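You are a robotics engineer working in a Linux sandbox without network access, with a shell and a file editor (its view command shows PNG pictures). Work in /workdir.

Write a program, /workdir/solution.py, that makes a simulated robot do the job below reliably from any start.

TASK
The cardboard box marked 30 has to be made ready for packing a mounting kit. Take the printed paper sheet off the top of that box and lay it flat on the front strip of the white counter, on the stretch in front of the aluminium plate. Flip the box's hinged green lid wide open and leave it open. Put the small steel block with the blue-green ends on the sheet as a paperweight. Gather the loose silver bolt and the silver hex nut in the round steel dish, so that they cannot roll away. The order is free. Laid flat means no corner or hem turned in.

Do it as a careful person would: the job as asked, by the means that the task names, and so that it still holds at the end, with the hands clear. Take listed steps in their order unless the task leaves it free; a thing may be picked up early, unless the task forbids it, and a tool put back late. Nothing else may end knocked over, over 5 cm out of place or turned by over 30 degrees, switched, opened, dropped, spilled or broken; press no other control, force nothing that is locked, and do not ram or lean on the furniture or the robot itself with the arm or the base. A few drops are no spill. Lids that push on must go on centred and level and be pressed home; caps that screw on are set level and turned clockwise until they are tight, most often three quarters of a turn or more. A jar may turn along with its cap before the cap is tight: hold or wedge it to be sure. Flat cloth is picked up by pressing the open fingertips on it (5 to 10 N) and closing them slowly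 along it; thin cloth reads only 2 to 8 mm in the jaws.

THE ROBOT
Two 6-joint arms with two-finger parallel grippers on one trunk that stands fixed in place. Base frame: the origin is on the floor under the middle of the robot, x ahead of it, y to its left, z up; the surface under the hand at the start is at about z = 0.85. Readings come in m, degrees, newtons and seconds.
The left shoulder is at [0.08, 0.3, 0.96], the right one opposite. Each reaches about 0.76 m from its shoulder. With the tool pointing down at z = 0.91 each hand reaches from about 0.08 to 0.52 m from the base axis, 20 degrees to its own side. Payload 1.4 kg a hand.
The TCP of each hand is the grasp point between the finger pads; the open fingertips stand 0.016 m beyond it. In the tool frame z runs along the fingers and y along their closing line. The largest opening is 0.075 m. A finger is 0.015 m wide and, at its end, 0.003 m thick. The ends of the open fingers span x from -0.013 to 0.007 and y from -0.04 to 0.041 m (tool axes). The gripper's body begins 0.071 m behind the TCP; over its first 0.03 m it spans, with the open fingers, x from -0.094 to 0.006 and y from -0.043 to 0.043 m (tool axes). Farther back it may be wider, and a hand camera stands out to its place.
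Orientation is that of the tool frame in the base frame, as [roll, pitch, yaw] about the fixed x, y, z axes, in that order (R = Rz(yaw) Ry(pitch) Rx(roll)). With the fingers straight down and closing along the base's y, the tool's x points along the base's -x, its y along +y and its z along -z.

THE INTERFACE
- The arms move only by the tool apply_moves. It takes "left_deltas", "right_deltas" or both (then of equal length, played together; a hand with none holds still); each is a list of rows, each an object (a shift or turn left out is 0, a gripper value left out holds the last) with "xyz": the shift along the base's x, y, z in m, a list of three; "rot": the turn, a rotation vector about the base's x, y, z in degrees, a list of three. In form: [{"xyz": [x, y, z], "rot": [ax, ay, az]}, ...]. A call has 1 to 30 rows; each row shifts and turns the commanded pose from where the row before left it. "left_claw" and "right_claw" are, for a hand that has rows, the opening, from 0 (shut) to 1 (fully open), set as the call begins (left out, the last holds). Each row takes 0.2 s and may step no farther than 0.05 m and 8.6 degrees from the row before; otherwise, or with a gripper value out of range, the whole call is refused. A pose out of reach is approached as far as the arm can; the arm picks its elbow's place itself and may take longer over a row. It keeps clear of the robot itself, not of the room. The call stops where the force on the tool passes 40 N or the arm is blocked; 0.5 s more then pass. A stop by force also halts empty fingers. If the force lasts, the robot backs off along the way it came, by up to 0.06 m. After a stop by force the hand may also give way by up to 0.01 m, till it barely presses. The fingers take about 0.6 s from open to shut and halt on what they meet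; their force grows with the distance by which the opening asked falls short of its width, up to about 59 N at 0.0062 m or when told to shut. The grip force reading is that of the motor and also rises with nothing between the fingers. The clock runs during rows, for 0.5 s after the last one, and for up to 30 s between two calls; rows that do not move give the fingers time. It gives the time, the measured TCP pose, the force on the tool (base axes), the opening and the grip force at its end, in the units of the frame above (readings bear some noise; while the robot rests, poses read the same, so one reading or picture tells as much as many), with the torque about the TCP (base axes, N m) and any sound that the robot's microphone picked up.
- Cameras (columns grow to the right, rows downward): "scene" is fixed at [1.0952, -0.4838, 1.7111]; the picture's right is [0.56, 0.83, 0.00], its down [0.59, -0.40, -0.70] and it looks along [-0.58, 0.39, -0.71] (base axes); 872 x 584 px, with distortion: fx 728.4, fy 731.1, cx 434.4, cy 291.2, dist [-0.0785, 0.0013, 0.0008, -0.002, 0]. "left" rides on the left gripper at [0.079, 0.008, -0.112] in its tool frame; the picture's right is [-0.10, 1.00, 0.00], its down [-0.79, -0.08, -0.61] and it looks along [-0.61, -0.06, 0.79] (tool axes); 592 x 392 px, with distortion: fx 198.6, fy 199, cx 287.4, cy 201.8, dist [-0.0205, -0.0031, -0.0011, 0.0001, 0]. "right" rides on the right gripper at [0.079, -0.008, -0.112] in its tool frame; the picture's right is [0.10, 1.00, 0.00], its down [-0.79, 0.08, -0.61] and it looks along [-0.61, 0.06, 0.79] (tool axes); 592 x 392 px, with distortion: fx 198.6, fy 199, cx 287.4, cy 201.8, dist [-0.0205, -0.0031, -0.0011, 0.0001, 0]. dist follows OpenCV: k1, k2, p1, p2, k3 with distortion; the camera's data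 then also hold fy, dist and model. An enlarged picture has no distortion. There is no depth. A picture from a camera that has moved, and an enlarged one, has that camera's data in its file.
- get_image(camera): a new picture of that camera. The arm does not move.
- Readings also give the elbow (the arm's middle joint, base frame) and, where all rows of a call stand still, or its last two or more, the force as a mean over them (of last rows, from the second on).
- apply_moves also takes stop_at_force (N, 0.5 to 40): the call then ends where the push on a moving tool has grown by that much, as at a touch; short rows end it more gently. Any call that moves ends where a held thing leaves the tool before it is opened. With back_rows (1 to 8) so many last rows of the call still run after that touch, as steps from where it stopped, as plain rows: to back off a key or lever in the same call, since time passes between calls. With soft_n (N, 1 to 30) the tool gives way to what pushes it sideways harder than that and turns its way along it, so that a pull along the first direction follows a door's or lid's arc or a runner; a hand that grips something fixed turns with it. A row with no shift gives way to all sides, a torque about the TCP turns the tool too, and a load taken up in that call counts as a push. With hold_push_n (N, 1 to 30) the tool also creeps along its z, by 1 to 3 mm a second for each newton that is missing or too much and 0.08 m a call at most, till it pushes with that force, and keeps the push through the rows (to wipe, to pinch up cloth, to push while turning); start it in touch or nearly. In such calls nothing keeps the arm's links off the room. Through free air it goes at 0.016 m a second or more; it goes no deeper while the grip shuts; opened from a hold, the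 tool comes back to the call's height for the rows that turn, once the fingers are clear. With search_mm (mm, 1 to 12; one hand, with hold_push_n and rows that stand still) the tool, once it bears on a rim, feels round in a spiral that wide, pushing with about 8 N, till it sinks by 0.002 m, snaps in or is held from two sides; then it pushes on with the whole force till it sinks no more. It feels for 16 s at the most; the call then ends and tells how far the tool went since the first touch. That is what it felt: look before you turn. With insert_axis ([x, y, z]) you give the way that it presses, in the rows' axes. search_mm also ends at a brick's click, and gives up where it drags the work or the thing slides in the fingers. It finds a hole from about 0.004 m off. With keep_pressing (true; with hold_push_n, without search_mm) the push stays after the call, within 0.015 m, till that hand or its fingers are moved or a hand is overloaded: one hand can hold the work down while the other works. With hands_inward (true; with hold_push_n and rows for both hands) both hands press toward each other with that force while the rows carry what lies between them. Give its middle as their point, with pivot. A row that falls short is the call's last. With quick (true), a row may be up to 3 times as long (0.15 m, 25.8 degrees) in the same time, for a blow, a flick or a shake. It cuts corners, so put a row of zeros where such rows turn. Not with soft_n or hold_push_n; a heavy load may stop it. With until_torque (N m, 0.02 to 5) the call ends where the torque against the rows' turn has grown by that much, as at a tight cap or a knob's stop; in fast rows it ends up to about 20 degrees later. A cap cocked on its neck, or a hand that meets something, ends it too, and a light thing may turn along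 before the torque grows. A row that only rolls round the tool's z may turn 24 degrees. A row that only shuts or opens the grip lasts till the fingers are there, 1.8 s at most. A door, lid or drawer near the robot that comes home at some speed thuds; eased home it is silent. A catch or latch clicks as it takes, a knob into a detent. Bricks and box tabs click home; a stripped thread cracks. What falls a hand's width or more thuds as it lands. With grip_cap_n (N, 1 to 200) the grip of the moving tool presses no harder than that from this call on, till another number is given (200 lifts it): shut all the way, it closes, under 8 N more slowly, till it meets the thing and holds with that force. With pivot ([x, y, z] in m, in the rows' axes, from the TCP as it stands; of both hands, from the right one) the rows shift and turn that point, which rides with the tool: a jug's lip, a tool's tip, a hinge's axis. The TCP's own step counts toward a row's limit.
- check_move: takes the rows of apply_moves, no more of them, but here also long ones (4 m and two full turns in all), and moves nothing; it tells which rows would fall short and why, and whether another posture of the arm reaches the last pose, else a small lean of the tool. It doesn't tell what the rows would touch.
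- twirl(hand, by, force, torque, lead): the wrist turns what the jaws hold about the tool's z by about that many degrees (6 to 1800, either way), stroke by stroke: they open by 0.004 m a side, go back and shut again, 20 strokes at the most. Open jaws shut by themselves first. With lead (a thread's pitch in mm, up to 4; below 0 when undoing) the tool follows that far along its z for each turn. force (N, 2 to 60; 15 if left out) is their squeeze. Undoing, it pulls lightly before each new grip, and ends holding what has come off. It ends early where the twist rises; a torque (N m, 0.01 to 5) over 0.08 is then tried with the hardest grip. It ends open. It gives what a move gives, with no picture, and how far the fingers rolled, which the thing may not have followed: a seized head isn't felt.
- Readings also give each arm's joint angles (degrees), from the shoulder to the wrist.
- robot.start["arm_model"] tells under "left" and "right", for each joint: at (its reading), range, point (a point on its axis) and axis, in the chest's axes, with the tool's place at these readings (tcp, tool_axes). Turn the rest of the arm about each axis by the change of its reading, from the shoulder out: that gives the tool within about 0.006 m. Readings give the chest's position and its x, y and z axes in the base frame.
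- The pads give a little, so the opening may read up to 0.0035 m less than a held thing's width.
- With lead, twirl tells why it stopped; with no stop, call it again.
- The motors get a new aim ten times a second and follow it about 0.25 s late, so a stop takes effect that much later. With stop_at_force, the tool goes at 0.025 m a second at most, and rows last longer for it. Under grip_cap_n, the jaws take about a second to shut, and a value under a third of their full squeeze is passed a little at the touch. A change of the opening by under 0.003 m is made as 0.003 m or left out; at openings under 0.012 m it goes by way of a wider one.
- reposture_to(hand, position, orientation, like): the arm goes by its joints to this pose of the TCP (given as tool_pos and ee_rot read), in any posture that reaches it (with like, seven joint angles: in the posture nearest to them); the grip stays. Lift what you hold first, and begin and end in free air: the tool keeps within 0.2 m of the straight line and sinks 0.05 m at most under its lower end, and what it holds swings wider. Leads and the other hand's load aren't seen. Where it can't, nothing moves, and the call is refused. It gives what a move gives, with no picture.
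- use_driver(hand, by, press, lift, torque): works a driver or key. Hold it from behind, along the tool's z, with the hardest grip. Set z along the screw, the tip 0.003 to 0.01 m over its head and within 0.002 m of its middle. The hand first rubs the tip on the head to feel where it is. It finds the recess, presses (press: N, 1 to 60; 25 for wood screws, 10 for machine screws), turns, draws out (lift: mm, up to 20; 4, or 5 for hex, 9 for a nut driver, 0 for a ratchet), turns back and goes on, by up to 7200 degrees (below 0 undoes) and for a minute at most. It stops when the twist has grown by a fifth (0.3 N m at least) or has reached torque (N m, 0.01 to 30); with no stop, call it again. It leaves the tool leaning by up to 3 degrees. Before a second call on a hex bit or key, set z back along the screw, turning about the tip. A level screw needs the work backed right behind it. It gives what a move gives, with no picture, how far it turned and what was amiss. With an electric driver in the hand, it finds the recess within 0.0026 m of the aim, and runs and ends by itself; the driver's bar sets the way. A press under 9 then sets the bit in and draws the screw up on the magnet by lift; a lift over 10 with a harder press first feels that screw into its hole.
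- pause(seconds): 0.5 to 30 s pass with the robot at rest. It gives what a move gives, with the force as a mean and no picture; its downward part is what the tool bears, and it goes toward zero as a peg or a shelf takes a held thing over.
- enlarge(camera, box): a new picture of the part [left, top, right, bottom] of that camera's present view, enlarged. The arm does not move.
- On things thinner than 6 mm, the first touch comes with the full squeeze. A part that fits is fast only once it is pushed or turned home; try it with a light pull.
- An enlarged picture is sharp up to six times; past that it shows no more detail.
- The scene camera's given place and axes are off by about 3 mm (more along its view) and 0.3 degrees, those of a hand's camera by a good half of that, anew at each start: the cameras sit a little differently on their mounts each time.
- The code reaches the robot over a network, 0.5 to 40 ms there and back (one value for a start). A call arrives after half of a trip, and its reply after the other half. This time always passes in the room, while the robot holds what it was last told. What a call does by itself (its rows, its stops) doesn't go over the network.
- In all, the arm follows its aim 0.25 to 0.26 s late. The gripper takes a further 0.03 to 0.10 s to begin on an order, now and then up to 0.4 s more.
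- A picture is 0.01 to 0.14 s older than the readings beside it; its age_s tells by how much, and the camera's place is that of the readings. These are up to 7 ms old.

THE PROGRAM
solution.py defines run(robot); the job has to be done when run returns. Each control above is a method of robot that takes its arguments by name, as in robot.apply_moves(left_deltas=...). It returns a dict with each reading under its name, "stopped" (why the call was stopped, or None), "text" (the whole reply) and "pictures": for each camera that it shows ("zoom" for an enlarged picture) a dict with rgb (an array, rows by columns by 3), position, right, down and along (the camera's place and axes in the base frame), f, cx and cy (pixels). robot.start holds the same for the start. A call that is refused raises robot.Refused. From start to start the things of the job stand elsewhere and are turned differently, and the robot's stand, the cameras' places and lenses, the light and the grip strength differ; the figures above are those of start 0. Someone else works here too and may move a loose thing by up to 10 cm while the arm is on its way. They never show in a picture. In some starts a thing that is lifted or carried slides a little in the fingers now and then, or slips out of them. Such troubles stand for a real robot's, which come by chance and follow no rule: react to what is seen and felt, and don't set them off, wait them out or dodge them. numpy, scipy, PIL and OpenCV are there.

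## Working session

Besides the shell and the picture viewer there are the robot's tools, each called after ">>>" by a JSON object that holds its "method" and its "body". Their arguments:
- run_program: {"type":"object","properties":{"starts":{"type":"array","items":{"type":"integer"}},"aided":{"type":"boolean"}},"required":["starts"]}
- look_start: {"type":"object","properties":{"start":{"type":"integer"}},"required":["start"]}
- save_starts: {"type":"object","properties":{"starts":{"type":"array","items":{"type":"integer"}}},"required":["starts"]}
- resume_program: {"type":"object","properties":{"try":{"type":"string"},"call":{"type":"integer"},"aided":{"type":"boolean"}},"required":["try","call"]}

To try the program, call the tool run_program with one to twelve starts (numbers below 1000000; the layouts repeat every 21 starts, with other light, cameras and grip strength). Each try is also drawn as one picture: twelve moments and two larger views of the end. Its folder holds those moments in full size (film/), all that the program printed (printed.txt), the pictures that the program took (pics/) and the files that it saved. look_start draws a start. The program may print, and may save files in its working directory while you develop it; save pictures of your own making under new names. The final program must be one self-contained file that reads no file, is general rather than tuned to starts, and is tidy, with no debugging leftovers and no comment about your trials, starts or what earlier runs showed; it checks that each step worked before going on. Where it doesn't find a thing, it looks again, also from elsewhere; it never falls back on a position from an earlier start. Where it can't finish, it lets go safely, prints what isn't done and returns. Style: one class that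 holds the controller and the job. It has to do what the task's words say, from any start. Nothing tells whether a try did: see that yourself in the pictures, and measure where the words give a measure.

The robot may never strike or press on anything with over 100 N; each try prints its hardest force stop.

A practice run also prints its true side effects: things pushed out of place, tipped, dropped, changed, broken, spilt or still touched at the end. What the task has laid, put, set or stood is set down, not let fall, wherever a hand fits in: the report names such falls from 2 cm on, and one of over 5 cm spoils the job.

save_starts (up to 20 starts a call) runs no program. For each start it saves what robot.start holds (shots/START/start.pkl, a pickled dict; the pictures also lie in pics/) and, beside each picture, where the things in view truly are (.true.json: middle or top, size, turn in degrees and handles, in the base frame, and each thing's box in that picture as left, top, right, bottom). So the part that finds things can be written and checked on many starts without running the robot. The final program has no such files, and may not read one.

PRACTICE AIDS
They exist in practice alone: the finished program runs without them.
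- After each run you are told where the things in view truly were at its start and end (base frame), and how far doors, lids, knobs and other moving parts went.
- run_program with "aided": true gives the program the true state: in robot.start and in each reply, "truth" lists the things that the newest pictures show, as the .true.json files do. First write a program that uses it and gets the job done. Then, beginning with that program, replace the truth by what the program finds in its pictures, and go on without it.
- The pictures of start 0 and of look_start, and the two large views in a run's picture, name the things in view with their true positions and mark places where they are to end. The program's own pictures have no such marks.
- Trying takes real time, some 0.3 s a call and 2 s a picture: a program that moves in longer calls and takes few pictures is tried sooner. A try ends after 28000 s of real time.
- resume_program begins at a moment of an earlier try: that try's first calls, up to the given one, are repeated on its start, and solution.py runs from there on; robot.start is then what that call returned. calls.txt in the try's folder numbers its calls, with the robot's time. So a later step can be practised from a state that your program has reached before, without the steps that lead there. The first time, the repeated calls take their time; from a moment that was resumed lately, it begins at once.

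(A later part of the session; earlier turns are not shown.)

>>> {"method": "run_program", "body": {"starts": [112,126,129,130,131,132,134,136,137,138], "aided": true}}

```text
start 112: the program ran to its end; ended at 318 s after 247 calls; force stops 0; side effects: none; picture: runs/049_start112/film.png
truly, at the start (base frame, m): printed paper sheet middle [0.645, 0.045, 0.918], its own corners [[0.591, 0.128, 0.918], [0.592, -0.037, 0.92], [0.699, -0.037, 0.918], [0.698, 0.128, 0.919]], 100% lying open; counter front strip top [0.405, 0.07, 0.85], turned -90.0 degrees; white cardboard box lid middle [0.641, 0.045, 0.916], turned to -0.0 degrees (shut 0.0, open 165.0); small sample block middle [0.402, 0.396, 0.859], turned -55.0 degrees; bolt middle [0.507, -0.149, 0.859], turned -157.0 degrees; parts dish top [0.352, -0.192, 0.864], turned -112.0 degrees; nut middle [0.531, -0.082, 0.854], turned -131.0 degrees; steel parts dish middle [0.352, -0.192, 0.871], turned -112.0 degrees; grey laptop network plug middle [0.595, -0.527, 0.862], turned 1.0 degrees; suction tool middle [0.67, -0.192, 1.026], turned 87.0 degrees; dark laptop ctrl key middle [0.668, 0.31, 0.868], slid to -0.0 (shut 0.0, open 0.002); dark laptop left key middle [0.669, 0.292, 0.868], slid to -0.0 (shut 0.0, open 0.002); dark laptop alt key middle [0.668, 0.327, 0.868], slid to -0.0 (shut 0.0, open 0.002); dark laptop up key middle [0.67, 0.274, 0.868], slid to -0.0 (shut 0.0, open 0.002); dark laptop down key middle [0.67, 0.256, 0.868], slid to -0.0 (shut 0.0, open 0.002); dark laptop right key middle [0.671, 0.238, 0.868], slid to -0.0 (shut 0.0, open 0.002)
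truly, at the end (base frame, m): printed paper sheet middle [0.43, 0.008, 0.85], its own corners [[0.374, 0.088, 0.85], [0.379, -0.076, 0.852], [0.486, -0.073, 0.85], [0.48, 0.092, 0.851]], 100% lying open; counter front strip top [0.405, 0.07, 0.85], turned -90.0 degrees; white cardboard box lid middle [0.762, 0.045, 0.942], turned to 156.9 degrees (shut 0.0, open 165.0); small sample block middle [0.424, -0.019, 0.86], turned -85.0 degrees; bolt middle [0.363, -0.207, 0.873], turned -145.0 degrees; parts dish top [0.352, -0.192, 0.864], turned -112.0 degrees; nut middle [0.347, -0.18, 0.868], turned -151.0 degrees; steel parts dish middle [0.352, -0.192, 0.871], turned -112.0 degrees; grey laptop network plug middle [0.595, -0.527, 0.862], turned 1.0 degrees; suction tool middle [0.67, -0.192, 1.026], turned 87.0 degrees; demo flyer middle [0.385, -0.73, 0.85], its own corners [[0.3, -0.827, 0.85], [0.448, -0.842, 0.85], [0.47, -0.633, 0.85], [0.322, -0.618, 0.85]], 100% lying open; dark laptop space key middle [0.665, 0.388, 0.868], slid to -0.0 (shut 0.0, open 0.002); dark laptop alt key middle [0.668, 0.327, 0.868], slid to -0.0 (shut 0.0, open 0.002); grey laptop ctrl key middle [0.622, -0.562, 0.873], slid to -0.0 (shut 0.0, open 0.002); dark laptop ctrl key middle [0.668, 0.31, 0.868], slid to -0.0 (shut 0.0, open 0.002); dark laptop alt key middle [0.663, 0.448, 0.868], slid to -0.0 (shut 0.0, open 0.002)
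truly, parts that move: white cardboard box lid turns from 0 (shut) to 165 (open) degrees: -0 at the start, -0 to 156.9 on the way, 156.9 at the end; dark laptop ctrl key slides from 0 (shut) to 2 (open) mm: -0 at the start, -0 to -0 on the way, -0 at the end; dark laptop left key slides from 0 (shut) to 2 (open) mm: -0 at the start, -0 to -0 on the way, -0 at the end; dark laptop alt key slides from 0 (shut) to 2 (open) mm: -0 at the start, -0 to -0 on the way, -0 at the end; dark laptop up key slides from 0 (shut) to 2 (open) mm: -0 at the start, -0 to -0 on the way, -0 at the end; dark laptop down key slides from 0 (shut) to 2 (open) mm: -0 at the start, -0 to -0 on the way, -0 at the end; dark laptop right key slides from 0 (shut) to 2 (open) mm: -0 at the start, -0 to -0 on the way, -0 at the end; grey laptop ctrl key slides from 0 (shut) to 2 (open) mm: -0 at the start, -0 to -0 on the way, -0 at the end
#21 Starting a step afresh: the bolt has been moved.
#247 The job is done.

start 126: the program ran to its end; ended at 291 s after 231 calls; force stops 0; side effects: sample small tipped; picture: runs/049_start126/film.png
truly, at the start (base frame, m): printed paper sheet middle [0.645, 0.045, 0.918], its own corners [[0.591, 0.128, 0.918], [0.592, -0.037, 0.92], [0.699, -0.037, 0.918], [0.698, 0.128, 0.919]], 100% lying open; counter front strip top [0.405, 0.07, 0.85], turned -90.0 degrees; white cardboard box lid middle [0.641, 0.045, 0.916], turned to -0.0 degrees (shut 0.0, open 165.0); small sample block middle [0.428, 0.288, 0.859], turned -81.0 degrees; bolt middle [0.521, -0.231, 0.859], turned 53.0 degrees; parts dish top [0.351, -0.146, 0.864], turned -12.0 degrees; nut middle [0.509, 0.024, 0.854], turned 159.0 degrees; steel parts dish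 middle [0.351, -0.146, 0.871], turned -12.0 degrees; dark laptop ctrl key middle [0.668, 0.31, 0.868], slid to -0.0 (shut 0.0, open 0.002); dark laptop alt key middle [0.668, 0.327, 0.868], slid to -0.0 (shut 0.0, open 0.002); dark laptop left key middle [0.669, 0.292, 0.868], slid to -0.0 (shut 0.0, open 0.002); dark laptop up key middle [0.67, 0.274, 0.868], slid to -0.0 (shut 0.0, open 0.002); dark laptop down key middle [0.67, 0.256, 0.868], slid to -0.0 (shut 0.0, open 0.002); dark laptop space key middle [0.665, 0.388, 0.868], slid to -0.0 (shut 0.0, open 0.002); dark laptop right key middle [0.671, 0.238, 0.868], slid to -0.0 (shut 0.0, open 0.002); dark laptop slash key middle [0.687, 0.306, 0.868], slid to -0.0 (shut 0.0, open 0.002)
truly, at the end (base frame, m): printed paper sheet middle [0.419, 0.025, 0.85], its own corners [[0.376, 0.113, 0.85], [0.356, -0.05, 0.852], [0.462, -0.063, 0.85], [0.482, 0.101, 0.851]], 100% lying open; counter front strip top [0.405, 0.07, 0.85], turned -90.0 degrees; white cardboard box lid middle [0.766, 0.046, 0.935], turned to 165.0 degrees (shut 0.0, open 165.0); small sample block middle [0.425, 0.02, 0.86], turned -115.0 degrees; bolt middle [0.37, -0.154, 0.873], turned 73.0 degrees; parts dish top [0.351, -0.146, 0.864], turned -12.0 degrees; nut middle [0.339, -0.137, 0.868], turned 135.0 degrees; steel parts dish middle [0.351, -0.146, 0.871], turned -12.0 degrees; grey laptop network plug middle [0.595, -0.527, 0.862], turned 1.0 degrees; demo flyer middle [0.385, -0.73, 0.85], its own corners [[0.3, -0.827, 0.85], [0.448, -0.842, 0.85], [0.47, -0.633, 0.85], [0.322, -0.618, 0.85]], 100% lying open; dark laptop space key middle [0.665, 0.388, 0.868], slid to -0.0 (shut 0.0, open 0.002); dark laptop alt key middle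 [0.668, 0.327, 0.868], slid to -0.0 (shut 0.0, open 0.002); dark laptop ctrl key middle [0.668, 0.31, 0.868], slid to -0.0 (shut 0.0, open 0.002); suction tool middle [0.67, -0.192, 1.026], turned 87.0 degrees; dark laptop alt key middle [0.663, 0.448, 0.868], slid to -0.0 (shut 0.0, open 0.002); dark laptop left key middle [0.669, 0.292, 0.868], slid to -0.0 (shut 0.0, open 0.002)
truly, parts that move: white cardboard box lid turns from 0 (shut) to 165 (open) degrees: -0 at the start, -0 to 165 on the way, 165 at the end; dark laptop ctrl key slides from 0 (shut) to 2 (open) mm: -0 at the start, -0 to -0 on the way, -0 at the end; dark laptop alt key slides from 0 (shut) to 2 (open) mm: -0 at the start, -0 to -0 on the way, -0 at the end; dark laptop left key slides from 0 (shut) to 2 (open) mm: -0 at the start, -0 to -0 on the way, -0 at the end; dark laptop up key slides from 0 (shut) to 2 (open) mm: -0 at the start, -0 to -0 on the way, -0 at the end; dark laptop down key slides from 0 (shut) to 2 (open) mm: -0 at the start, -0 to -0 on the way, -0 at the end; dark laptop space key slides from 0 (shut) to 2 (open) mm: -0 at the start, -0 to -0 on the way, -0 at the end; dark laptop right key slides from 0 (shut) to 2 (open) mm: -0 at the start, -0 to -0 on the way, -0 at the end
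#231 The job is done.

start 129: the program ran to its end; ended at 313 s after 250 calls; force stops 0; side effects: none; picture: runs/049_start129/film.png
truly, at the start (base frame, m): printed paper sheet middle [0.645, 0.045, 0.918], its own corners [[0.591, 0.128, 0.918], [0.592, -0.037, 0.92], [0.699, -0.037, 0.918], [0.698, 0.128, 0.919]], 100% lying open; counter front strip top [0.405, 0.07, 0.85], turned -90.0 degrees; white cardboard box lid middle [0.641, 0.045, 0.916], turned to -0.0 degrees (shut 0.0, open 165.0); small sample block middle [0.378, 0.216, 0.859], turned -42.0 degrees; bolt middle [0.521, -0.194, 0.859], turned 98.0 degrees; parts dish top [0.355, -0.207, 0.864], turned -71.0 degrees; nut middle [0.536, 0.037, 0.854], turned 74.0 degrees; steel parts dish middle [0.355, -0.207, 0.871], turned -71.0 degrees; grey laptop network plug middle [0.595, -0.527, 0.862], turned 1.0 degrees; suction tool middle [0.67, -0.192, 1.026], turned 87.0 degrees; dark laptop ctrl key middle [0.668, 0.31, 0.868], slid to -0.0 (shut 0.0, open 0.002); dark laptop left key middle [0.669, 0.292, 0.868], slid to -0.0 (shut 0.0, open 0.002); dark laptop alt key middle [0.668, 0.327, 0.868], slid to -0.0 (shut 0.0, open 0.002); dark laptop up key middle [0.67, 0.274, 0.868], slid to -0.0 (shut 0.0, open 0.002); dark laptop down key middle [0.67, 0.256, 0.868], slid to -0.0 (shut 0.0, open 0.002); dark laptop right key middle [0.671, 0.238, 0.868], slid to -0.0 (shut 0.0, open 0.002)
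truly, at the end (base frame, m): printed paper sheet middle [0.428, 0.01, 0.85], its own corners [[0.369, 0.088, 0.85], [0.38, -0.076, 0.852], [0.487, -0.069, 0.85], [0.476, 0.096, 0.851]], 100% lying open; counter front strip top [0.405, 0.07, 0.85], turned -90.0 degrees; white cardboard box lid middle [0.769, 0.046, 0.935], turned to 165.0 degrees (shut 0.0, open 165.0); small sample block middle [0.427, -0.001, 0.86], turned -65.0 degrees; bolt middle [0.368, -0.208, 0.873], turned 100.0 degrees; parts dish top [0.355, -0.207, 0.864], turned -71.0 degrees; nut middle [0.342, -0.213, 0.868], turned 53.0 degrees; steel parts dish middle [0.355, -0.207, 0.871], turned -71.0 degrees; grey laptop network plug middle [0.595, -0.527, 0.862], turned 1.0 degrees; demo flyer middle [0.385, -0.73, 0.85], its own corners [[0.3, -0.827, 0.85], [0.448, -0.842, 0.85], [0.47, -0.633, 0.85], [0.322, -0.618, 0.85]], 100% lying open; dark laptop space key middle [0.665, 0.388, 0.868], slid to -0.0 (shut 0.0, open 0.002); dark laptop alt key middle [0.668, 0.327, 0.868], slid to -0.0 (shut 0.0, open 0.002); grey laptop ctrl key middle [0.622, -0.562, 0.873], slid to -0.0 (shut 0.0, open 0.002); dark laptop ctrl key middle [0.668, 0.31, 0.868], slid to -0.0 (shut 0.0, open 0.002); dark laptop alt key middle [0.663, 0.448, 0.868], slid to -0.0 (shut 0.0, open 0.002); dark laptop left key middle [0.669, 0.292, 0.868], slid to -0.0 (shut 0.0, open 0.002)
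truly, parts that move: white cardboard box lid turns from 0 (shut) to 165 (open) degrees: -0 at the start, -0 to 165 on the way, 165 at the end; dark laptop ctrl key slides from 0 (shut) to 2 (open) mm: -0 at the start, -0 to -0 on the way, -0 at the end; dark laptop left key slides from 0 (shut) to 2 (open) mm: -0 at the start, -0 to -0 on the way, -0 at the end; dark laptop alt key slides from 0 (shut) to 2 (open) mm: -0 at the start, -0 to -0 on the way, -0 at the end; dark laptop up key slides from 0 (shut) to 2 (open) mm: -0 at the start, -0 to -0 on the way, -0 at the end; dark laptop down key slides from 0 (shut) to 2 (open) mm: -0 at the start, -0 to -0 on the way, -0 at the end; dark laptop right key slides from 0 (shut) to 2 (open) mm: -0 at the start, -0 to -0 on the way, -0 at the end; grey laptop ctrl key slides from 0 (shut) to 2 (open) mm: -0 at the start, -0 to -0 on the way, -0 at the end
#61 Starting a step afresh: the nut is not where it was.
#250 The job is done.

start 130: the program ran to its end; ended at 290 s after 243 calls; force stops 0; side effects: none; picture: runs/049_start130/film.png
truly, at the start (base frame, m): printed paper sheet middle [0.695, 0.145, 0.918], its own corners [[0.641, 0.228, 0.918], [0.642, 0.063, 0.92], [0.749, 0.063, 0.918], [0.748, 0.228, 0.919]], 100% lying open; counter front strip top [0.455, 0.17, 0.85], turned -90.0 degrees; white cardboard box lid middle [0.691, 0.145, 0.916], turned to -0.0 degrees (shut 0.0, open 165.0); small sample block middle [0.56, 0.416, 0.859], turned -39.0 degrees; bolt middle [0.582, -0.058, 0.859], turned 21.0 degrees; parts dish top [0.411, -0.057, 0.864], turned -135.0 degrees; nut middle [0.437, 0.114, 0.854], turned -60.0 degrees; steel parts dish middle [0.411, -0.057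, 0.871], turned -135.0 degrees; grey laptop ctrl key middle [0.672, -0.462, 0.873], slid to -0.0 (shut 0.0, open 0.002); dark laptop right key middle [0.721, 0.338, 0.868], slid to -0.0 (shut 0.0, open 0.002); dark laptop down key middle [0.72, 0.356, 0.868], slid to -0.0 (shut 0.0, open 0.002); grey laptop fn key middle [0.672, -0.482, 0.873], slid to -0.0 (shut 0.0, open 0.002); dark laptop up key middle [0.72, 0.374, 0.868], slid to -0.0 (shut 0.0, open 0.002); demo flyer middle [0.435, -0.63, 0.85], its own corners [[0.35, -0.727, 0.85], [0.498, -0.742, 0.85], [0.52, -0.533, 0.85], [0.372, -0.518, 0.85]], 100% lying open; dark laptop left key middle [0.719, 0.392, 0.868], slid to -0.0 (shut 0.0, open 0.002); white cardboard box middle [0.696, 0.145, 0.886], turned -90.0 degrees
truly, at the end (base frame, m): printed paper sheet middle [0.474, 0.124, 0.85], its own corners [[0.417, 0.204, 0.85], [0.425, 0.039, 0.852], [0.532, 0.044, 0.85], [0.524, 0.209, 0.851]], 100% lying open; counter front strip top [0.455, 0.17, 0.85], turned -90.0 degrees; white cardboard box lid middle [0.822, 0.147, 0.935], turned to 165.0 degrees (shut 0.0, open 165.0); small sample block middle [0.475, 0.125, 0.86], turned -73.0 degrees; bolt middle [0.414, -0.035, 0.873], turned 30.0 degrees; parts dish top [0.411, -0.057, 0.864], turned -135.0 degrees; nut middle [0.427, -0.078, 0.868], turned -78.0 degrees; demo flyer middle [0.435, -0.63, 0.85], its own corners [[0.35, -0.727, 0.85], [0.498, -0.742, 0.85], [0.52, -0.533, 0.85], [0.372, -0.518, 0.85]], 100% lying open; steel parts dish middle [0.411, -0.057, 0.871], turned -135.0 degrees; grey laptop network plug middle [0.645, -0.427, 0.862], turned 1.0 degrees; grey laptop ctrl key middle [0.672, -0.462, 0.873], slid to -0.0 (shut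 0.0, open 0.002); grey laptop fn key middle [0.672, -0.482, 0.873], slid to -0.0 (shut 0.0, open 0.002)
truly, parts that move: white cardboard box lid turns from 0 (shut) to 165 (open) degrees: -0 at the start, -0 to 165 on the way, 165 at the end; grey laptop ctrl key slides from 0 (shut) to 2 (open) mm: -0 at the start, -0 to -0 on the way, -0 at the end; dark laptop right key slides from 0 (shut) to 2 (open) mm: -0 at the start, -0 to -0 on the way, -0 at the end; dark laptop down key slides from 0 (shut) to 2 (open) mm: -0 at the start, -0 to -0 on the way, -0 at the end; grey laptop fn key slides from 0 (shut) to 2 (open) mm: -0 at the start, -0 to -0 on the way, -0 at the end; dark laptop up key slides from 0 (shut) to 2 (open) mm: -0 at the start, -0 to -0 on the way, -0 at the end; dark laptop left key slides from 0 (shut) to 2 (open) mm: -0 at the start, -0 to -0 on the way, -0 at the end; grey laptop shift key slides from 0 (shut) to 2 (open) mm: -0 at the start, -0 to -0 on the way, -0 at the end
#243 The job is done.

start 131: the program ran to its end; ended at 290 s after 238 calls; force stops 0; side effects: none; picture: runs/049_start131/film.png
truly, at the start (base frame, m): printed paper sheet middle [0.695, 0.195, 0.918], its own corners [[0.641, 0.278, 0.918], [0.642, 0.113, 0.92], [0.749, 0.113, 0.918], [0.748, 0.278, 0.919]], 100% lying open; counter front strip top [0.455, 0.22, 0.85], turned -90.0 degrees; white cardboard box lid middle [0.691, 0.195, 0.916], turned to -0.0 degrees (shut 0.0, open 165.0); small sample block middle [0.386, 0.466, 0.859], turned -134.0 degrees; bolt middle [0.551, -0.058, 0.859], turned -2.0 degrees; parts dish top [0.409, -0.15, 0.864], turned -153.0 degrees; nut middle [0.416, 0.101, 0.854], turned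 49.0 degrees; steel parts dish middle [0.409, -0.15, 0.871], turned -153.0 degrees; grey laptop network plug middle [0.645, -0.377, 0.862], turned 1.0 degrees; demo flyer middle [0.435, -0.58, 0.85], its own corners [[0.35, -0.677, 0.85], [0.498, -0.692, 0.85], [0.52, -0.483, 0.85], [0.372, -0.468, 0.85]], 100% lying open; grey laptop ctrl key middle [0.672, -0.412, 0.873], slid to -0.0 (shut 0.0, open 0.002); grey laptop fn key middle [0.672, -0.432, 0.873], slid to -0.0 (shut 0.0, open 0.002); white cardboard box middle [0.696, 0.195, 0.886], turned -90.0 degrees; grey laptop menu key middle [0.673, -0.45, 0.873], slid to -0.0 (shut 0.0, open 0.002); right top drawer middle [0.539, -0.52, 0.708], slid to 0.0 (shut 0.0, open 0.42); grey laptop shift key middle [0.69, -0.421, 0.873], slid to -0.0 (shut 0.0, open 0.002)
truly, at the end (base frame, m): printed paper sheet middle [0.475, 0.164, 0.85], its own corners [[0.418, 0.244, 0.85], [0.424, 0.079, 0.852], [0.531, 0.083, 0.85], [0.525, 0.248, 0.851]], 100% lying open; counter front strip top [0.455, 0.22, 0.85], turned -90.0 degrees; white cardboard box lid middle [0.82, 0.195, 0.935], turned to 165.0 degrees (shut 0.0, open 165.0); small sample block middle [0.477, 0.152, 0.86], turned 177.0 degrees; bolt middle [0.4, -0.17, 0.873], turned 8.0 degrees; parts dish top [0.409, -0.15, 0.864], turned -153.0 degrees; nut middle [0.405, -0.127, 0.868], turned 23.0 degrees; steel parts dish middle [0.409, -0.15, 0.871], turned -153.0 degrees; demo flyer middle [0.435, -0.58, 0.85], its own corners [[0.35, -0.677, 0.85], [0.498, -0.692, 0.85], [0.52, -0.483, 0.85], [0.372, -0.468, 0.85]], 100% lying open; grey laptop network plug middle [0.645, -0.377, 0.862], turned 1.0 degrees; grey laptop ctrl key middle [0.672, -0.412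, 0.873], slid to -0.0 (shut 0.0, open 0.002); grey laptop fn key middle [0.672, -0.432, 0.873], slid to -0.0 (shut 0.0, open 0.002); grey laptop menu key middle [0.673, -0.45, 0.873], slid to -0.0 (shut 0.0, open 0.002)
truly, parts that move: white cardboard box lid turns from 0 (shut) to 165 (open) degrees: -0 at the start, -0 to 165 on the way, 165 at the end; grey laptop ctrl key slides from 0 (shut) to 2 (open) mm: -0 at the start, -0 to -0 on the way, -0 at the end; grey laptop fn key slides from 0 (shut) to 2 (open) mm: -0 at the start, -0 to -0 on the way, -0 at the end; grey laptop menu key slides from 0 (shut) to 2 (open) mm: -0 at the start, -0 to -0 on the way, -0 at the end; right top drawer slides from 0 (shut) to 420 (open) mm: 0 at the start, 0 to 0 on the way, 0 at the end; grey laptop shift key slides from 0 (shut) to 2 (open) mm: -0 at the start, -0 to -0 on the way, -0 at the end; grey laptop alt key slides from 0 (shut) to 2 (open) mm: -0 at the start, -0 to -0 on the way, -0 at the end; grey laptop Z key slides from 0 (shut) to 2 (open) mm: -0 at the start, -0 to -0 on the way, -0 at the end
#238 The job is done.

start 132: the program ran to its end; ended at 279 s after 224 calls; force stops 0; side effects: none; picture: runs/049_start132/film.png
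truly, at the start (base frame, m): printed paper sheet middle [0.645, 0.045, 0.918], its own corners [[0.591, 0.128, 0.918], [0.592, -0.037, 0.92], [0.699, -0.037, 0.918], [0.698, 0.128, 0.919]], 100% lying open; counter front strip top [0.405, 0.07, 0.85], turned -90.0 degrees; white cardboard box lid middle [0.641, 0.045, 0.916], turned to -0.0 degrees (shut 0.0, open 165.0); small sample block middle [0.467, 0.219, 0.859], turned -86.0 degrees; bolt middle [0.513, -0.278, 0.859], turned -9.0 degrees; parts dish top [0.337, -0.105, 0.864], turned 166.0 degrees; nut middle [0.539, -0.147, 0.854], turned 93.0 degrees; steel parts dish middle [0.337, -0.105, 0.871], turned 166.0 degrees; dark laptop ctrl key middle [0.668, 0.31, 0.868], slid to -0.0 (shut 0.0, open 0.002); dark laptop left key middle [0.669, 0.292, 0.868], slid to -0.0 (shut 0.0, open 0.002); dark laptop alt key middle [0.668, 0.327, 0.868], slid to -0.0 (shut 0.0, open 0.002); dark laptop up key middle [0.67, 0.274, 0.868], slid to -0.0 (shut 0.0, open 0.002); dark laptop down key middle [0.67, 0.256, 0.868], slid to -0.0 (shut 0.0, open 0.002); dark laptop right key middle [0.671, 0.238, 0.868], slid to -0.0 (shut 0.0, open 0.002); dark laptop space key middle [0.665, 0.388, 0.868], slid to -0.0 (shut 0.0, open 0.002); dark laptop slash key middle [0.687, 0.306, 0.868], slid to -0.0 (shut 0.0, open 0.002)
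truly, at the end (base frame, m): printed paper sheet middle [0.451, 0.055, 0.85], its own corners [[0.399, 0.138, 0.85], [0.395, -0.026, 0.852], [0.502, -0.029, 0.85], [0.506, 0.136, 0.851]], 100% lying open; counter front strip top [0.405, 0.07, 0.85], turned -90.0 degrees; white cardboard box lid middle [0.769, 0.047, 0.935], turned to 165.0 degrees (shut 0.0, open 165.0); small sample block middle [0.453, 0.063, 0.86], turned -106.0 degrees; bolt middle [0.328, -0.095, 0.873], turned 25.0 degrees; parts dish top [0.337, -0.105, 0.864], turned 166.0 degrees; nut middle [0.355, -0.122, 0.868], turned 104.0 degrees; steel parts dish middle [0.337, -0.105, 0.871], turned 166.0 degrees; grey laptop network plug middle [0.595, -0.527, 0.862], turned 1.0 degrees; demo flyer middle [0.385, -0.73, 0.85], its own corners [[0.3, -0.827, 0.85], [0.448, -0.842, 0.85], [0.47, -0.633, 0.85], [0.322, -0.618, 0.85]], 100% lying open; dark laptop space key middle [0.665, 0.388, 0.868], slid to -0.0 (shut 0.0, open 0.002); suction tool middle [0.67, -0.192, 1.026], turned 87.0 degrees; dark laptop alt key middle [0.668, 0.327, 0.868], slid to -0.0 (shut 0.0, open 0.002); grey laptop ctrl key middle [0.622, -0.562, 0.873], slid to -0.0 (shut 0.0, open 0.002); dark laptop ctrl key middle [0.668, 0.31, 0.868], slid to -0.0 (shut 0.0, open 0.002); dark laptop alt key middle [0.663, 0.448, 0.868], slid to -0.0 (shut 0.0, open 0.002)
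truly, parts that move: white cardboard box lid turns from 0 (shut) to 165 (open) degrees: -0 at the start, -0 to 165 on the way, 165 at the end; dark laptop ctrl key slides from 0 (shut) to 2 (open) mm: -0 at the start, -0 to -0 on the way, -0 at the end; dark laptop left key slides from 0 (shut) to 2 (open) mm: -0 at the start, -0 to -0 on the way, -0 at the end; dark laptop alt key slides from 0 (shut) to 2 (open) mm: -0 at the start, -0 to -0 on the way, -0 at the end; dark laptop up key slides from 0 (shut) to 2 (open) mm: -0 at the start, -0 to -0 on the way, -0 at the end; dark laptop down key slides from 0 (shut) to 2 (open) mm: -0 at the start, -0 to -0 on the way, -0 at the end; dark laptop right key slides from 0 (shut) to 2 (open) mm: -0 at the start, -0 to -0 on the way, -0 at the end; dark laptop space key slides from 0 (shut) to 2 (open) mm: -0 at the start, -0 to -0 on the way, -0 at the end
#224 The job is done.

start 134: the program ran to its end; ended at 300 s after 238 calls; force stops 0; side effects: none; picture: runs/049_start134/film.png
truly, at the start (base frame, m): printed paper sheet middle [0.695, -0.105, 0.918], its own corners [[0.641, -0.022, 0.918], [0.642, -0.187, 0.92], [0.749, -0.187, 0.918], [0.748, -0.022, 0.919]], 100% lying open; counter front strip top [0.455, -0.08, 0.85], turned -90.0 degrees; white cardboard box lid middle [0.691, -0.105, 0.916], turned to -0.0 degrees (shut 0.0, open 165.0); small sample block middle [0.52, 0.132, 0.859], turned -116.0 degrees; bolt middle [0.585, -0.433, 0.859], turned 29.0 degrees; parts dish top [0.42, -0.46, 0.864], turned 45.0 degrees; nut middle [0.494, -0.178, 0.854], turned -44.0 degrees; steel parts dish middle [0.42, -0.46, 0.871], turned 45.0 degrees; dark laptop menu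 key middle [0.712, 0.316, 0.868], slid to -0.0 (shut 0.0, open 0.002); dark laptop alt key middle [0.713, 0.298, 0.868], slid to -0.0 (shut 0.0, open 0.002); dark laptop fn key middle [0.712, 0.334, 0.868], slid to -0.0 (shut 0.0, open 0.002); dark laptop ctrl key middle [0.711, 0.354, 0.868], slid to -0.0 (shut 0.0, open 0.002); dark laptop network plug middle [0.705, 0.394, 0.86], turned 2.0 degrees; dark laptop space key middle [0.715, 0.238, 0.868], slid to -0.0 (shut 0.0, open 0.002); dark laptop Z key middle [0.731, 0.317, 0.868], slid to -0.0 (shut 0.0, open 0.002); dark laptop X key middle [0.732, 0.299, 0.868], slid to -0.0 (shut 0.0, open 0.002)
truly, at the end (base frame, m): printed paper sheet middle [0.476, -0.132, 0.85], its own corners [[0.423, -0.05, 0.85], [0.423, -0.215, 0.854], [0.53, -0.214, 0.85], [0.53, -0.05, 0.851]], 100% lying open; counter front strip top [0.455, -0.08, 0.85], turned -90.0 degrees; white cardboard box lid middle [0.819, -0.106, 0.935], turned to 165.0 degrees (shut 0.0, open 165.0); small sample block middle [0.485, -0.139, 0.86], turned -142.0 degrees; bolt middle [0.431, -0.478, 0.873], turned 19.0 degrees; parts dish top [0.42, -0.46, 0.864], turned 45.0 degrees; nut middle [0.414, -0.436, 0.868], turned -105.0 degrees; steel parts dish middle [0.42, -0.46, 0.871], turned 45.0 degrees
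truly, parts that move: white cardboard box lid turns from 0 (shut) to 165 (open) degrees: -0 at the start, -0 to 165 on the way, 165 at the end; dark laptop menu key slides from 0 (shut) to 2 (open) mm: -0 at the start, -0 to -0 on the way, -0 at the end; dark laptop alt key slides from 0 (shut) to 2 (open) mm: -0 at the start, -0 to -0 on the way, -0 at the end; dark laptop fn key slides from 0 (shut) to 2 (open) mm: -0 at the start, -0 to -0 on the way, -0 at the end; dark laptop ctrl key slides from 0 (shut) to 2 (open) mm: -0 at the start, -0 to -0 on the way, -0 at the end; dark laptop space key slides from 0 (shut) to 2 (open) mm: -0 at the start, -0 to -0 on the way, -0 at the end; dark laptop Z key slides from 0 (shut) to 2 (open) mm: -0 at the start, -0 to -0 on the way, -0 at the end; dark laptop X key slides from 0 (shut) to 2 (open) mm: -0 at the start, -0 to -0 on the way, -0 at the end
#238 The job is done.

start 136: the program ran to its end; ended at 734 s after 519 calls; force stops 1, the hardest at 40 N; side effects: none; picture: runs/049_start136/film.png
truly, at the start (base frame, m): printed paper sheet middle [0.695, 0.145, 0.918], its own corners [[0.641, 0.228, 0.918], [0.642, 0.063, 0.92], [0.749, 0.063, 0.918], [0.748, 0.228, 0.919]], 100% lying open; counter front strip top [0.455, 0.17, 0.85], turned -90.0 degrees; white cardboard box lid middle [0.691, 0.145, 0.916], turned to -0.0 degrees (shut 0.0, open 165.0); small sample block middle [0.531, 0.505, 0.859], turned -89.0 degrees; bolt middle [0.59, -0.051, 0.859], turned -47.0 degrees; parts dish top [0.407, -0.05, 0.864], turned -70.0 degrees; nut middle [0.497, 0.126, 0.854], turned -106.0 degrees; steel parts dish middle [0.407, -0.05, 0.871], turned -70.0 degrees; grey laptop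 network plug middle [0.645, -0.427, 0.862], turned 1.0 degrees; grey laptop ctrl key middle [0.672, -0.462, 0.873], slid to -0.0 (shut 0.0, open 0.002); dark laptop right key middle [0.721, 0.338, 0.868], slid to -0.0 (shut 0.0, open 0.002); dark laptop down key middle [0.72, 0.356, 0.868], slid to -0.0 (shut 0.0, open 0.002); grey laptop fn key middle [0.672, -0.482, 0.873], slid to -0.0 (shut 0.0, open 0.002); dark laptop up key middle [0.72, 0.374, 0.868], slid to -0.0 (shut 0.0, open 0.002); white cardboard box middle [0.696, 0.145, 0.886], turned -90.0 degrees; demo flyer middle [0.435, -0.63, 0.85], its own corners [[0.35, -0.727, 0.85], [0.498, -0.742, 0.85], [0.52, -0.533, 0.85], [0.372, -0.518, 0.85]], 100% lying open
truly, at the end (base frame, m): printed paper sheet middle [0.478, 0.122, 0.85], its own corners [[0.431, 0.208, 0.85], [0.418, 0.043, 0.852], [0.525, 0.035, 0.85], [0.537, 0.2, 0.851]], 100% lying open; counter front strip top [0.455, 0.17, 0.85], turned -90.0 degrees; white cardboard box lid middle [0.816, 0.147, 0.935], turned to 165.0 degrees (shut 0.0, open 165.0); small sample block middle [0.492, 0.124, 0.86], turned -134.0 degrees; bolt middle [0.66, -0.089, 0.857], turned -71.0 degrees; parts dish top [0.407, -0.05, 0.864], turned -70.0 degrees; nut middle [0.4, -0.053, 0.868], turned -131.0 degrees; dark laptop network plug middle [0.705, 0.644, 0.86], turned 2.0 degrees; dark laptop ctrl key middle [0.711, 0.604, 0.868], slid to -0.0 (shut 0.0, open 0.002); dark laptop fn key middle [0.712, 0.584, 0.868], slid to -0.0 (shut 0.0, open 0.002); dark laptop menu key middle [0.712, 0.566, 0.868], slid to -0.0 (shut 0.0, open 0.002); dark laptop alt key middle [0.713, 0.548, 0.868], slid to -0.0 (shut 0.0, open 0.002); dark laptop shift key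 middle [0.73, 0.596, 0.868], slid to -0.0 (shut 0.0, open 0.002); dark laptop Z key middle [0.731, 0.567, 0.868], slid to -0.0 (shut 0.0, open 0.002); dark laptop X key middle [0.732, 0.549, 0.868], slid to -0.0 (shut 0.0, open 0.002); dark laptop caps key middle [0.748, 0.601, 0.868], slid to -0.0 (shut 0.0, open 0.002)
truly, parts that move: white cardboard box lid turns from 0 (shut) to 165 (open) degrees: -0 at the start, -0 to 165 on the way, 165 at the end; grey laptop ctrl key slides from 0 (shut) to 2 (open) mm: -0 at the start, -0 to -0 on the way, -0 at the end; dark laptop right key slides from 0 (shut) to 2 (open) mm: -0 at the start, -0 to -0 on the way, -0 at the end; dark laptop down key slides from 0 (shut) to 2 (open) mm: -0 at the start, -0 to -0 on the way, -0 at the end; grey laptop fn key slides from 0 (shut) to 2 (open) mm: -0 at the start, -0 to -0 on the way, -0 at the end; dark laptop up key slides from 0 (shut) to 2 (open) mm: -0 at the start, -0 to -0 on the way, -0 at the end; grey laptop shift key slides from 0 (shut) to 2 (open) mm: -0 at the start, -0 to -0 on the way, -0 at the end; grey laptop menu key slides from 0 (shut) to 2 (open) mm: -0 at the start, -0 to -0 on the way, -0 at the end
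#34 Starting a step afresh: the right hand was stopped (stopped in row 1 (right hand): the held thing left the tool; the commanded pose is now the measured one).
#55 Starting a step afresh: the right hand was stopped (stopped in row 1 (right hand): the force on the tool passed its limit at 40 N (the readings are from after the stop); the commanded pose is now the measured one).
#98 Starting a step afresh: the bolt is not between the fingers.
#139 Starting a step afresh: the bolt has been moved.
#173 STEP bolt False t=235 real=375
#388 Starting a step afresh: the bolt has been moved.
#433 Starting a step afresh: the left hand was stopped (out of reach).
#470 STEP bolt False t=656 real=1137
#519 Starting a step afresh: the left hand was stopped (out of reach).
dev abort

start 137: the program ran to its end; ended at 308 s after 247 calls; force stops 0; side effects: none; picture: runs/049_start137/film.png
truly, at the start (base frame, m): printed paper sheet middle [0.695, 0.145, 0.918], its own corners [[0.641, 0.228, 0.918], [0.642, 0.063, 0.92], [0.749, 0.063, 0.918], [0.748, 0.228, 0.919]], 100% lying open; counter front strip top [0.455, 0.17, 0.85], turned -90.0 degrees; white cardboard box lid middle [0.691, 0.145, 0.916], turned to -0.0 degrees (shut 0.0, open 165.0); small sample block middle [0.481, 0.452, 0.859], turned 160.0 degrees; bolt middle [0.502, -0.062, 0.859], turned 106.0 degrees; parts dish top [0.445, -0.226, 0.864], turned -109.0 degrees; nut middle [0.431, 0.033, 0.854], turned -128.0 degrees; steel parts dish middle [0.445, -0.226, 0.871], turned -109.0 degrees; dark laptop right key middle [0.721, 0.338, 0.868], slid to -0.0 (shut 0.0, open 0.002); dark laptop down key middle [0.72, 0.356, 0.868], slid to -0.0 (shut 0.0, open 0.002); dark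 laptop up key middle [0.72, 0.374, 0.868], slid to -0.0 (shut 0.0, open 0.002); dark laptop left key middle [0.719, 0.392, 0.868], slid to -0.0 (shut 0.0, open 0.002); white cardboard box middle [0.696, 0.145, 0.886], turned -90.0 degrees; dark laptop ctrl key middle [0.718, 0.41, 0.868], slid to -0.0 (shut 0.0, open 0.002); dark laptop end key middle [0.74, 0.339, 0.868], slid to -0.0 (shut 0.0, open 0.002); dark laptop alt key middle [0.718, 0.427, 0.868], slid to -0.0 (shut 0.0, open 0.002)
truly, at the end (base frame, m): printed paper sheet middle [0.475, 0.114, 0.85], its own corners [[0.418, 0.194, 0.85], [0.424, 0.029, 0.852], [0.531, 0.034, 0.85], [0.525, 0.198, 0.851]], 100% lying open; counter front strip top [0.455, 0.17, 0.85], turned -90.0 degrees; white cardboard box lid middle [0.816, 0.146, 0.935], turned to 165.0 degrees (shut 0.0, open 165.0); small sample block middle [0.482, 0.117, 0.86], turned 127.0 degrees; bolt middle [0.461, -0.224, 0.873], turned 98.0 degrees; parts dish top [0.445, -0.226, 0.864], turned -109.0 degrees; nut middle [0.433, -0.231, 0.868], turned -166.0 degrees; steel parts dish middle [0.445, -0.226, 0.871], turned -109.0 degrees; demo flyer middle [0.435, -0.63, 0.85], its own corners [[0.35, -0.727, 0.85], [0.498, -0.742, 0.85], [0.52, -0.533, 0.85], [0.372, -0.518, 0.85]], 100% lying open; grey laptop network plug middle [0.645, -0.427, 0.862], turned 1.0 degrees; grey laptop ctrl key middle [0.672, -0.462, 0.873], slid to -0.0 (shut 0.0, open 0.002)
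truly, parts that move: white cardboard box lid turns from 0 (shut) to 165 (open) degrees: -0 at the start, -0 to 165 on the way, 165 at the end; dark laptop right key slides from 0 (shut) to 2 (open) mm: -0 at the start, -0 to -0 on the way, -0 at the end; dark laptop down key slides from 0 (shut) to 2 (open) mm: -0 at the start, -0 to -0 on the way, -0 at the end; dark laptop up key slides from 0 (shut) to 2 (open) mm: -0 at the start, -0 to -0 on the way, -0 at the end; dark laptop left key slides from 0 (shut) to 2 (open) mm: -0 at the start, -0 to -0 on the way, -0 at the end; dark laptop ctrl key slides from 0 (shut) to 2 (open) mm: -0 at the start, -0 to -0 on the way, -0 at the end; dark laptop end key slides from 0 (shut) to 2 (open) mm: -0 at the start, -0 to -0 on the way, -0 at the end; dark laptop alt key slides from 0 (shut) to 2 (open) mm: -0 at the start, -0 to -0 on the way, -0 at the end
#199 Starting a step afresh: the block is not where it was.
#247 The job is done.

start 138: the program ran to its end; ended at 354 s after 281 calls; force stops 0; side effects: none; picture: runs/049_start138/film.png
truly, at the start (base frame, m): printed paper sheet middle [0.695, 0.095, 0.918], its own corners [[0.641, 0.178, 0.918], [0.642, 0.013, 0.92], [0.749, 0.013, 0.918], [0.748, 0.178, 0.919]], 100% lying open; counter front strip top [0.455, 0.12, 0.85], turned -90.0 degrees; white cardboard box lid middle [0.691, 0.095, 0.916], turned to -0.0 degrees (shut 0.0, open 165.0); small sample block middle [0.572, 0.362, 0.859], turned 79.0 degrees; bolt middle [0.442, -0.114, 0.859], turned -129.0 degrees; parts dish top [0.419, -0.28, 0.864], turned -35.0 degrees; nut middle [0.507, 0.06, 0.854], turned -102.0 degrees; steel parts dish middle [0.419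, -0.28, 0.871], turned -35.0 degrees; dark laptop down key middle [0.72, 0.306, 0.868], slid to -0.0 (shut 0.0, open 0.002); dark laptop up key middle [0.72, 0.324, 0.868], slid to -0.0 (shut 0.0, open 0.002); dark laptop right key middle [0.721, 0.288, 0.868], slid to -0.0 (shut 0.0, open 0.002); dark laptop left key middle [0.719, 0.342, 0.868], slid to -0.0 (shut 0.0, open 0.002); dark laptop ctrl key middle [0.718, 0.36, 0.868], slid to -0.0 (shut 0.0, open 0.002); dark laptop alt key middle [0.718, 0.377, 0.868], slid to -0.0 (shut 0.0, open 0.002); dark laptop shift key middle [0.738, 0.322, 0.868], slid to -0.0 (shut 0.0, open 0.002); dark laptop end key middle [0.74, 0.289, 0.868], slid to -0.0 (shut 0.0, open 0.002)
truly, at the end (base frame, m): printed paper sheet middle [0.477, 0.062, 0.85], its own corners [[0.423, 0.144, 0.85], [0.425, -0.021, 0.852], [0.532, -0.019, 0.85], [0.529, 0.146, 0.851]], 100% lying open; counter front strip top [0.455, 0.12, 0.85], turned -90.0 degrees; white cardboard box lid middle [0.816, 0.097, 0.935], turned to 165.0 degrees (shut 0.0, open 165.0); small sample block middle [0.478, 0.06, 0.86], turned 40.0 degrees; bolt middle [0.409, -0.268, 0.873], turned -152.0 degrees; parts dish top [0.419, -0.28, 0.864], turned -35.0 degrees; nut middle [0.415, -0.307, 0.868], turned 178.0 degrees; steel parts dish middle [0.419, -0.28, 0.871], turned -35.0 degrees; demo flyer middle [0.435, -0.68, 0.85], its own corners [[0.35, -0.777, 0.85], [0.498, -0.792, 0.85], [0.52, -0.583, 0.85], [0.372, -0.568, 0.85]], 100% lying open; grey laptop network plug middle [0.645, -0.477, 0.862], turned 1.0 degrees
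truly, parts that move: white cardboard box lid turns from 0 (shut) to 165 (open) degrees: -0 at the start, -0 to 165 on the way, 165 at the end; dark laptop down key slides from 0 (shut) to 2 (open) mm: -0 at the start, -0 to -0 on the way, -0 at the end; dark laptop up key slides from 0 (shut) to 2 (open) mm: -0 at the start, -0 to -0 on the way, -0 at the end; dark laptop right key slides from 0 (shut) to 2 (open) mm: -0 at the start, -0 to -0 on the way, -0 at the end; dark laptop left key slides from 0 (shut) to 2 (open) mm: -0 at the start, -0 to -0 on the way, -0 at the end; dark laptop ctrl key slides from 0 (shut) to 2 (open) mm: -0 at the start, -0 to -0 on the way, -0 at the end; dark laptop alt key slides from 0 (shut) to 2 (open) mm: -0 at the start, -0 to -0 on the way, -0 at the end; dark laptop shift key slides from 0 (shut) to 2 (open) mm: -0 at the start, -0 to -0 on the way, -0 at the end
#59 Starting a step afresh: the nut has been moved.
#281 The job is done.
```

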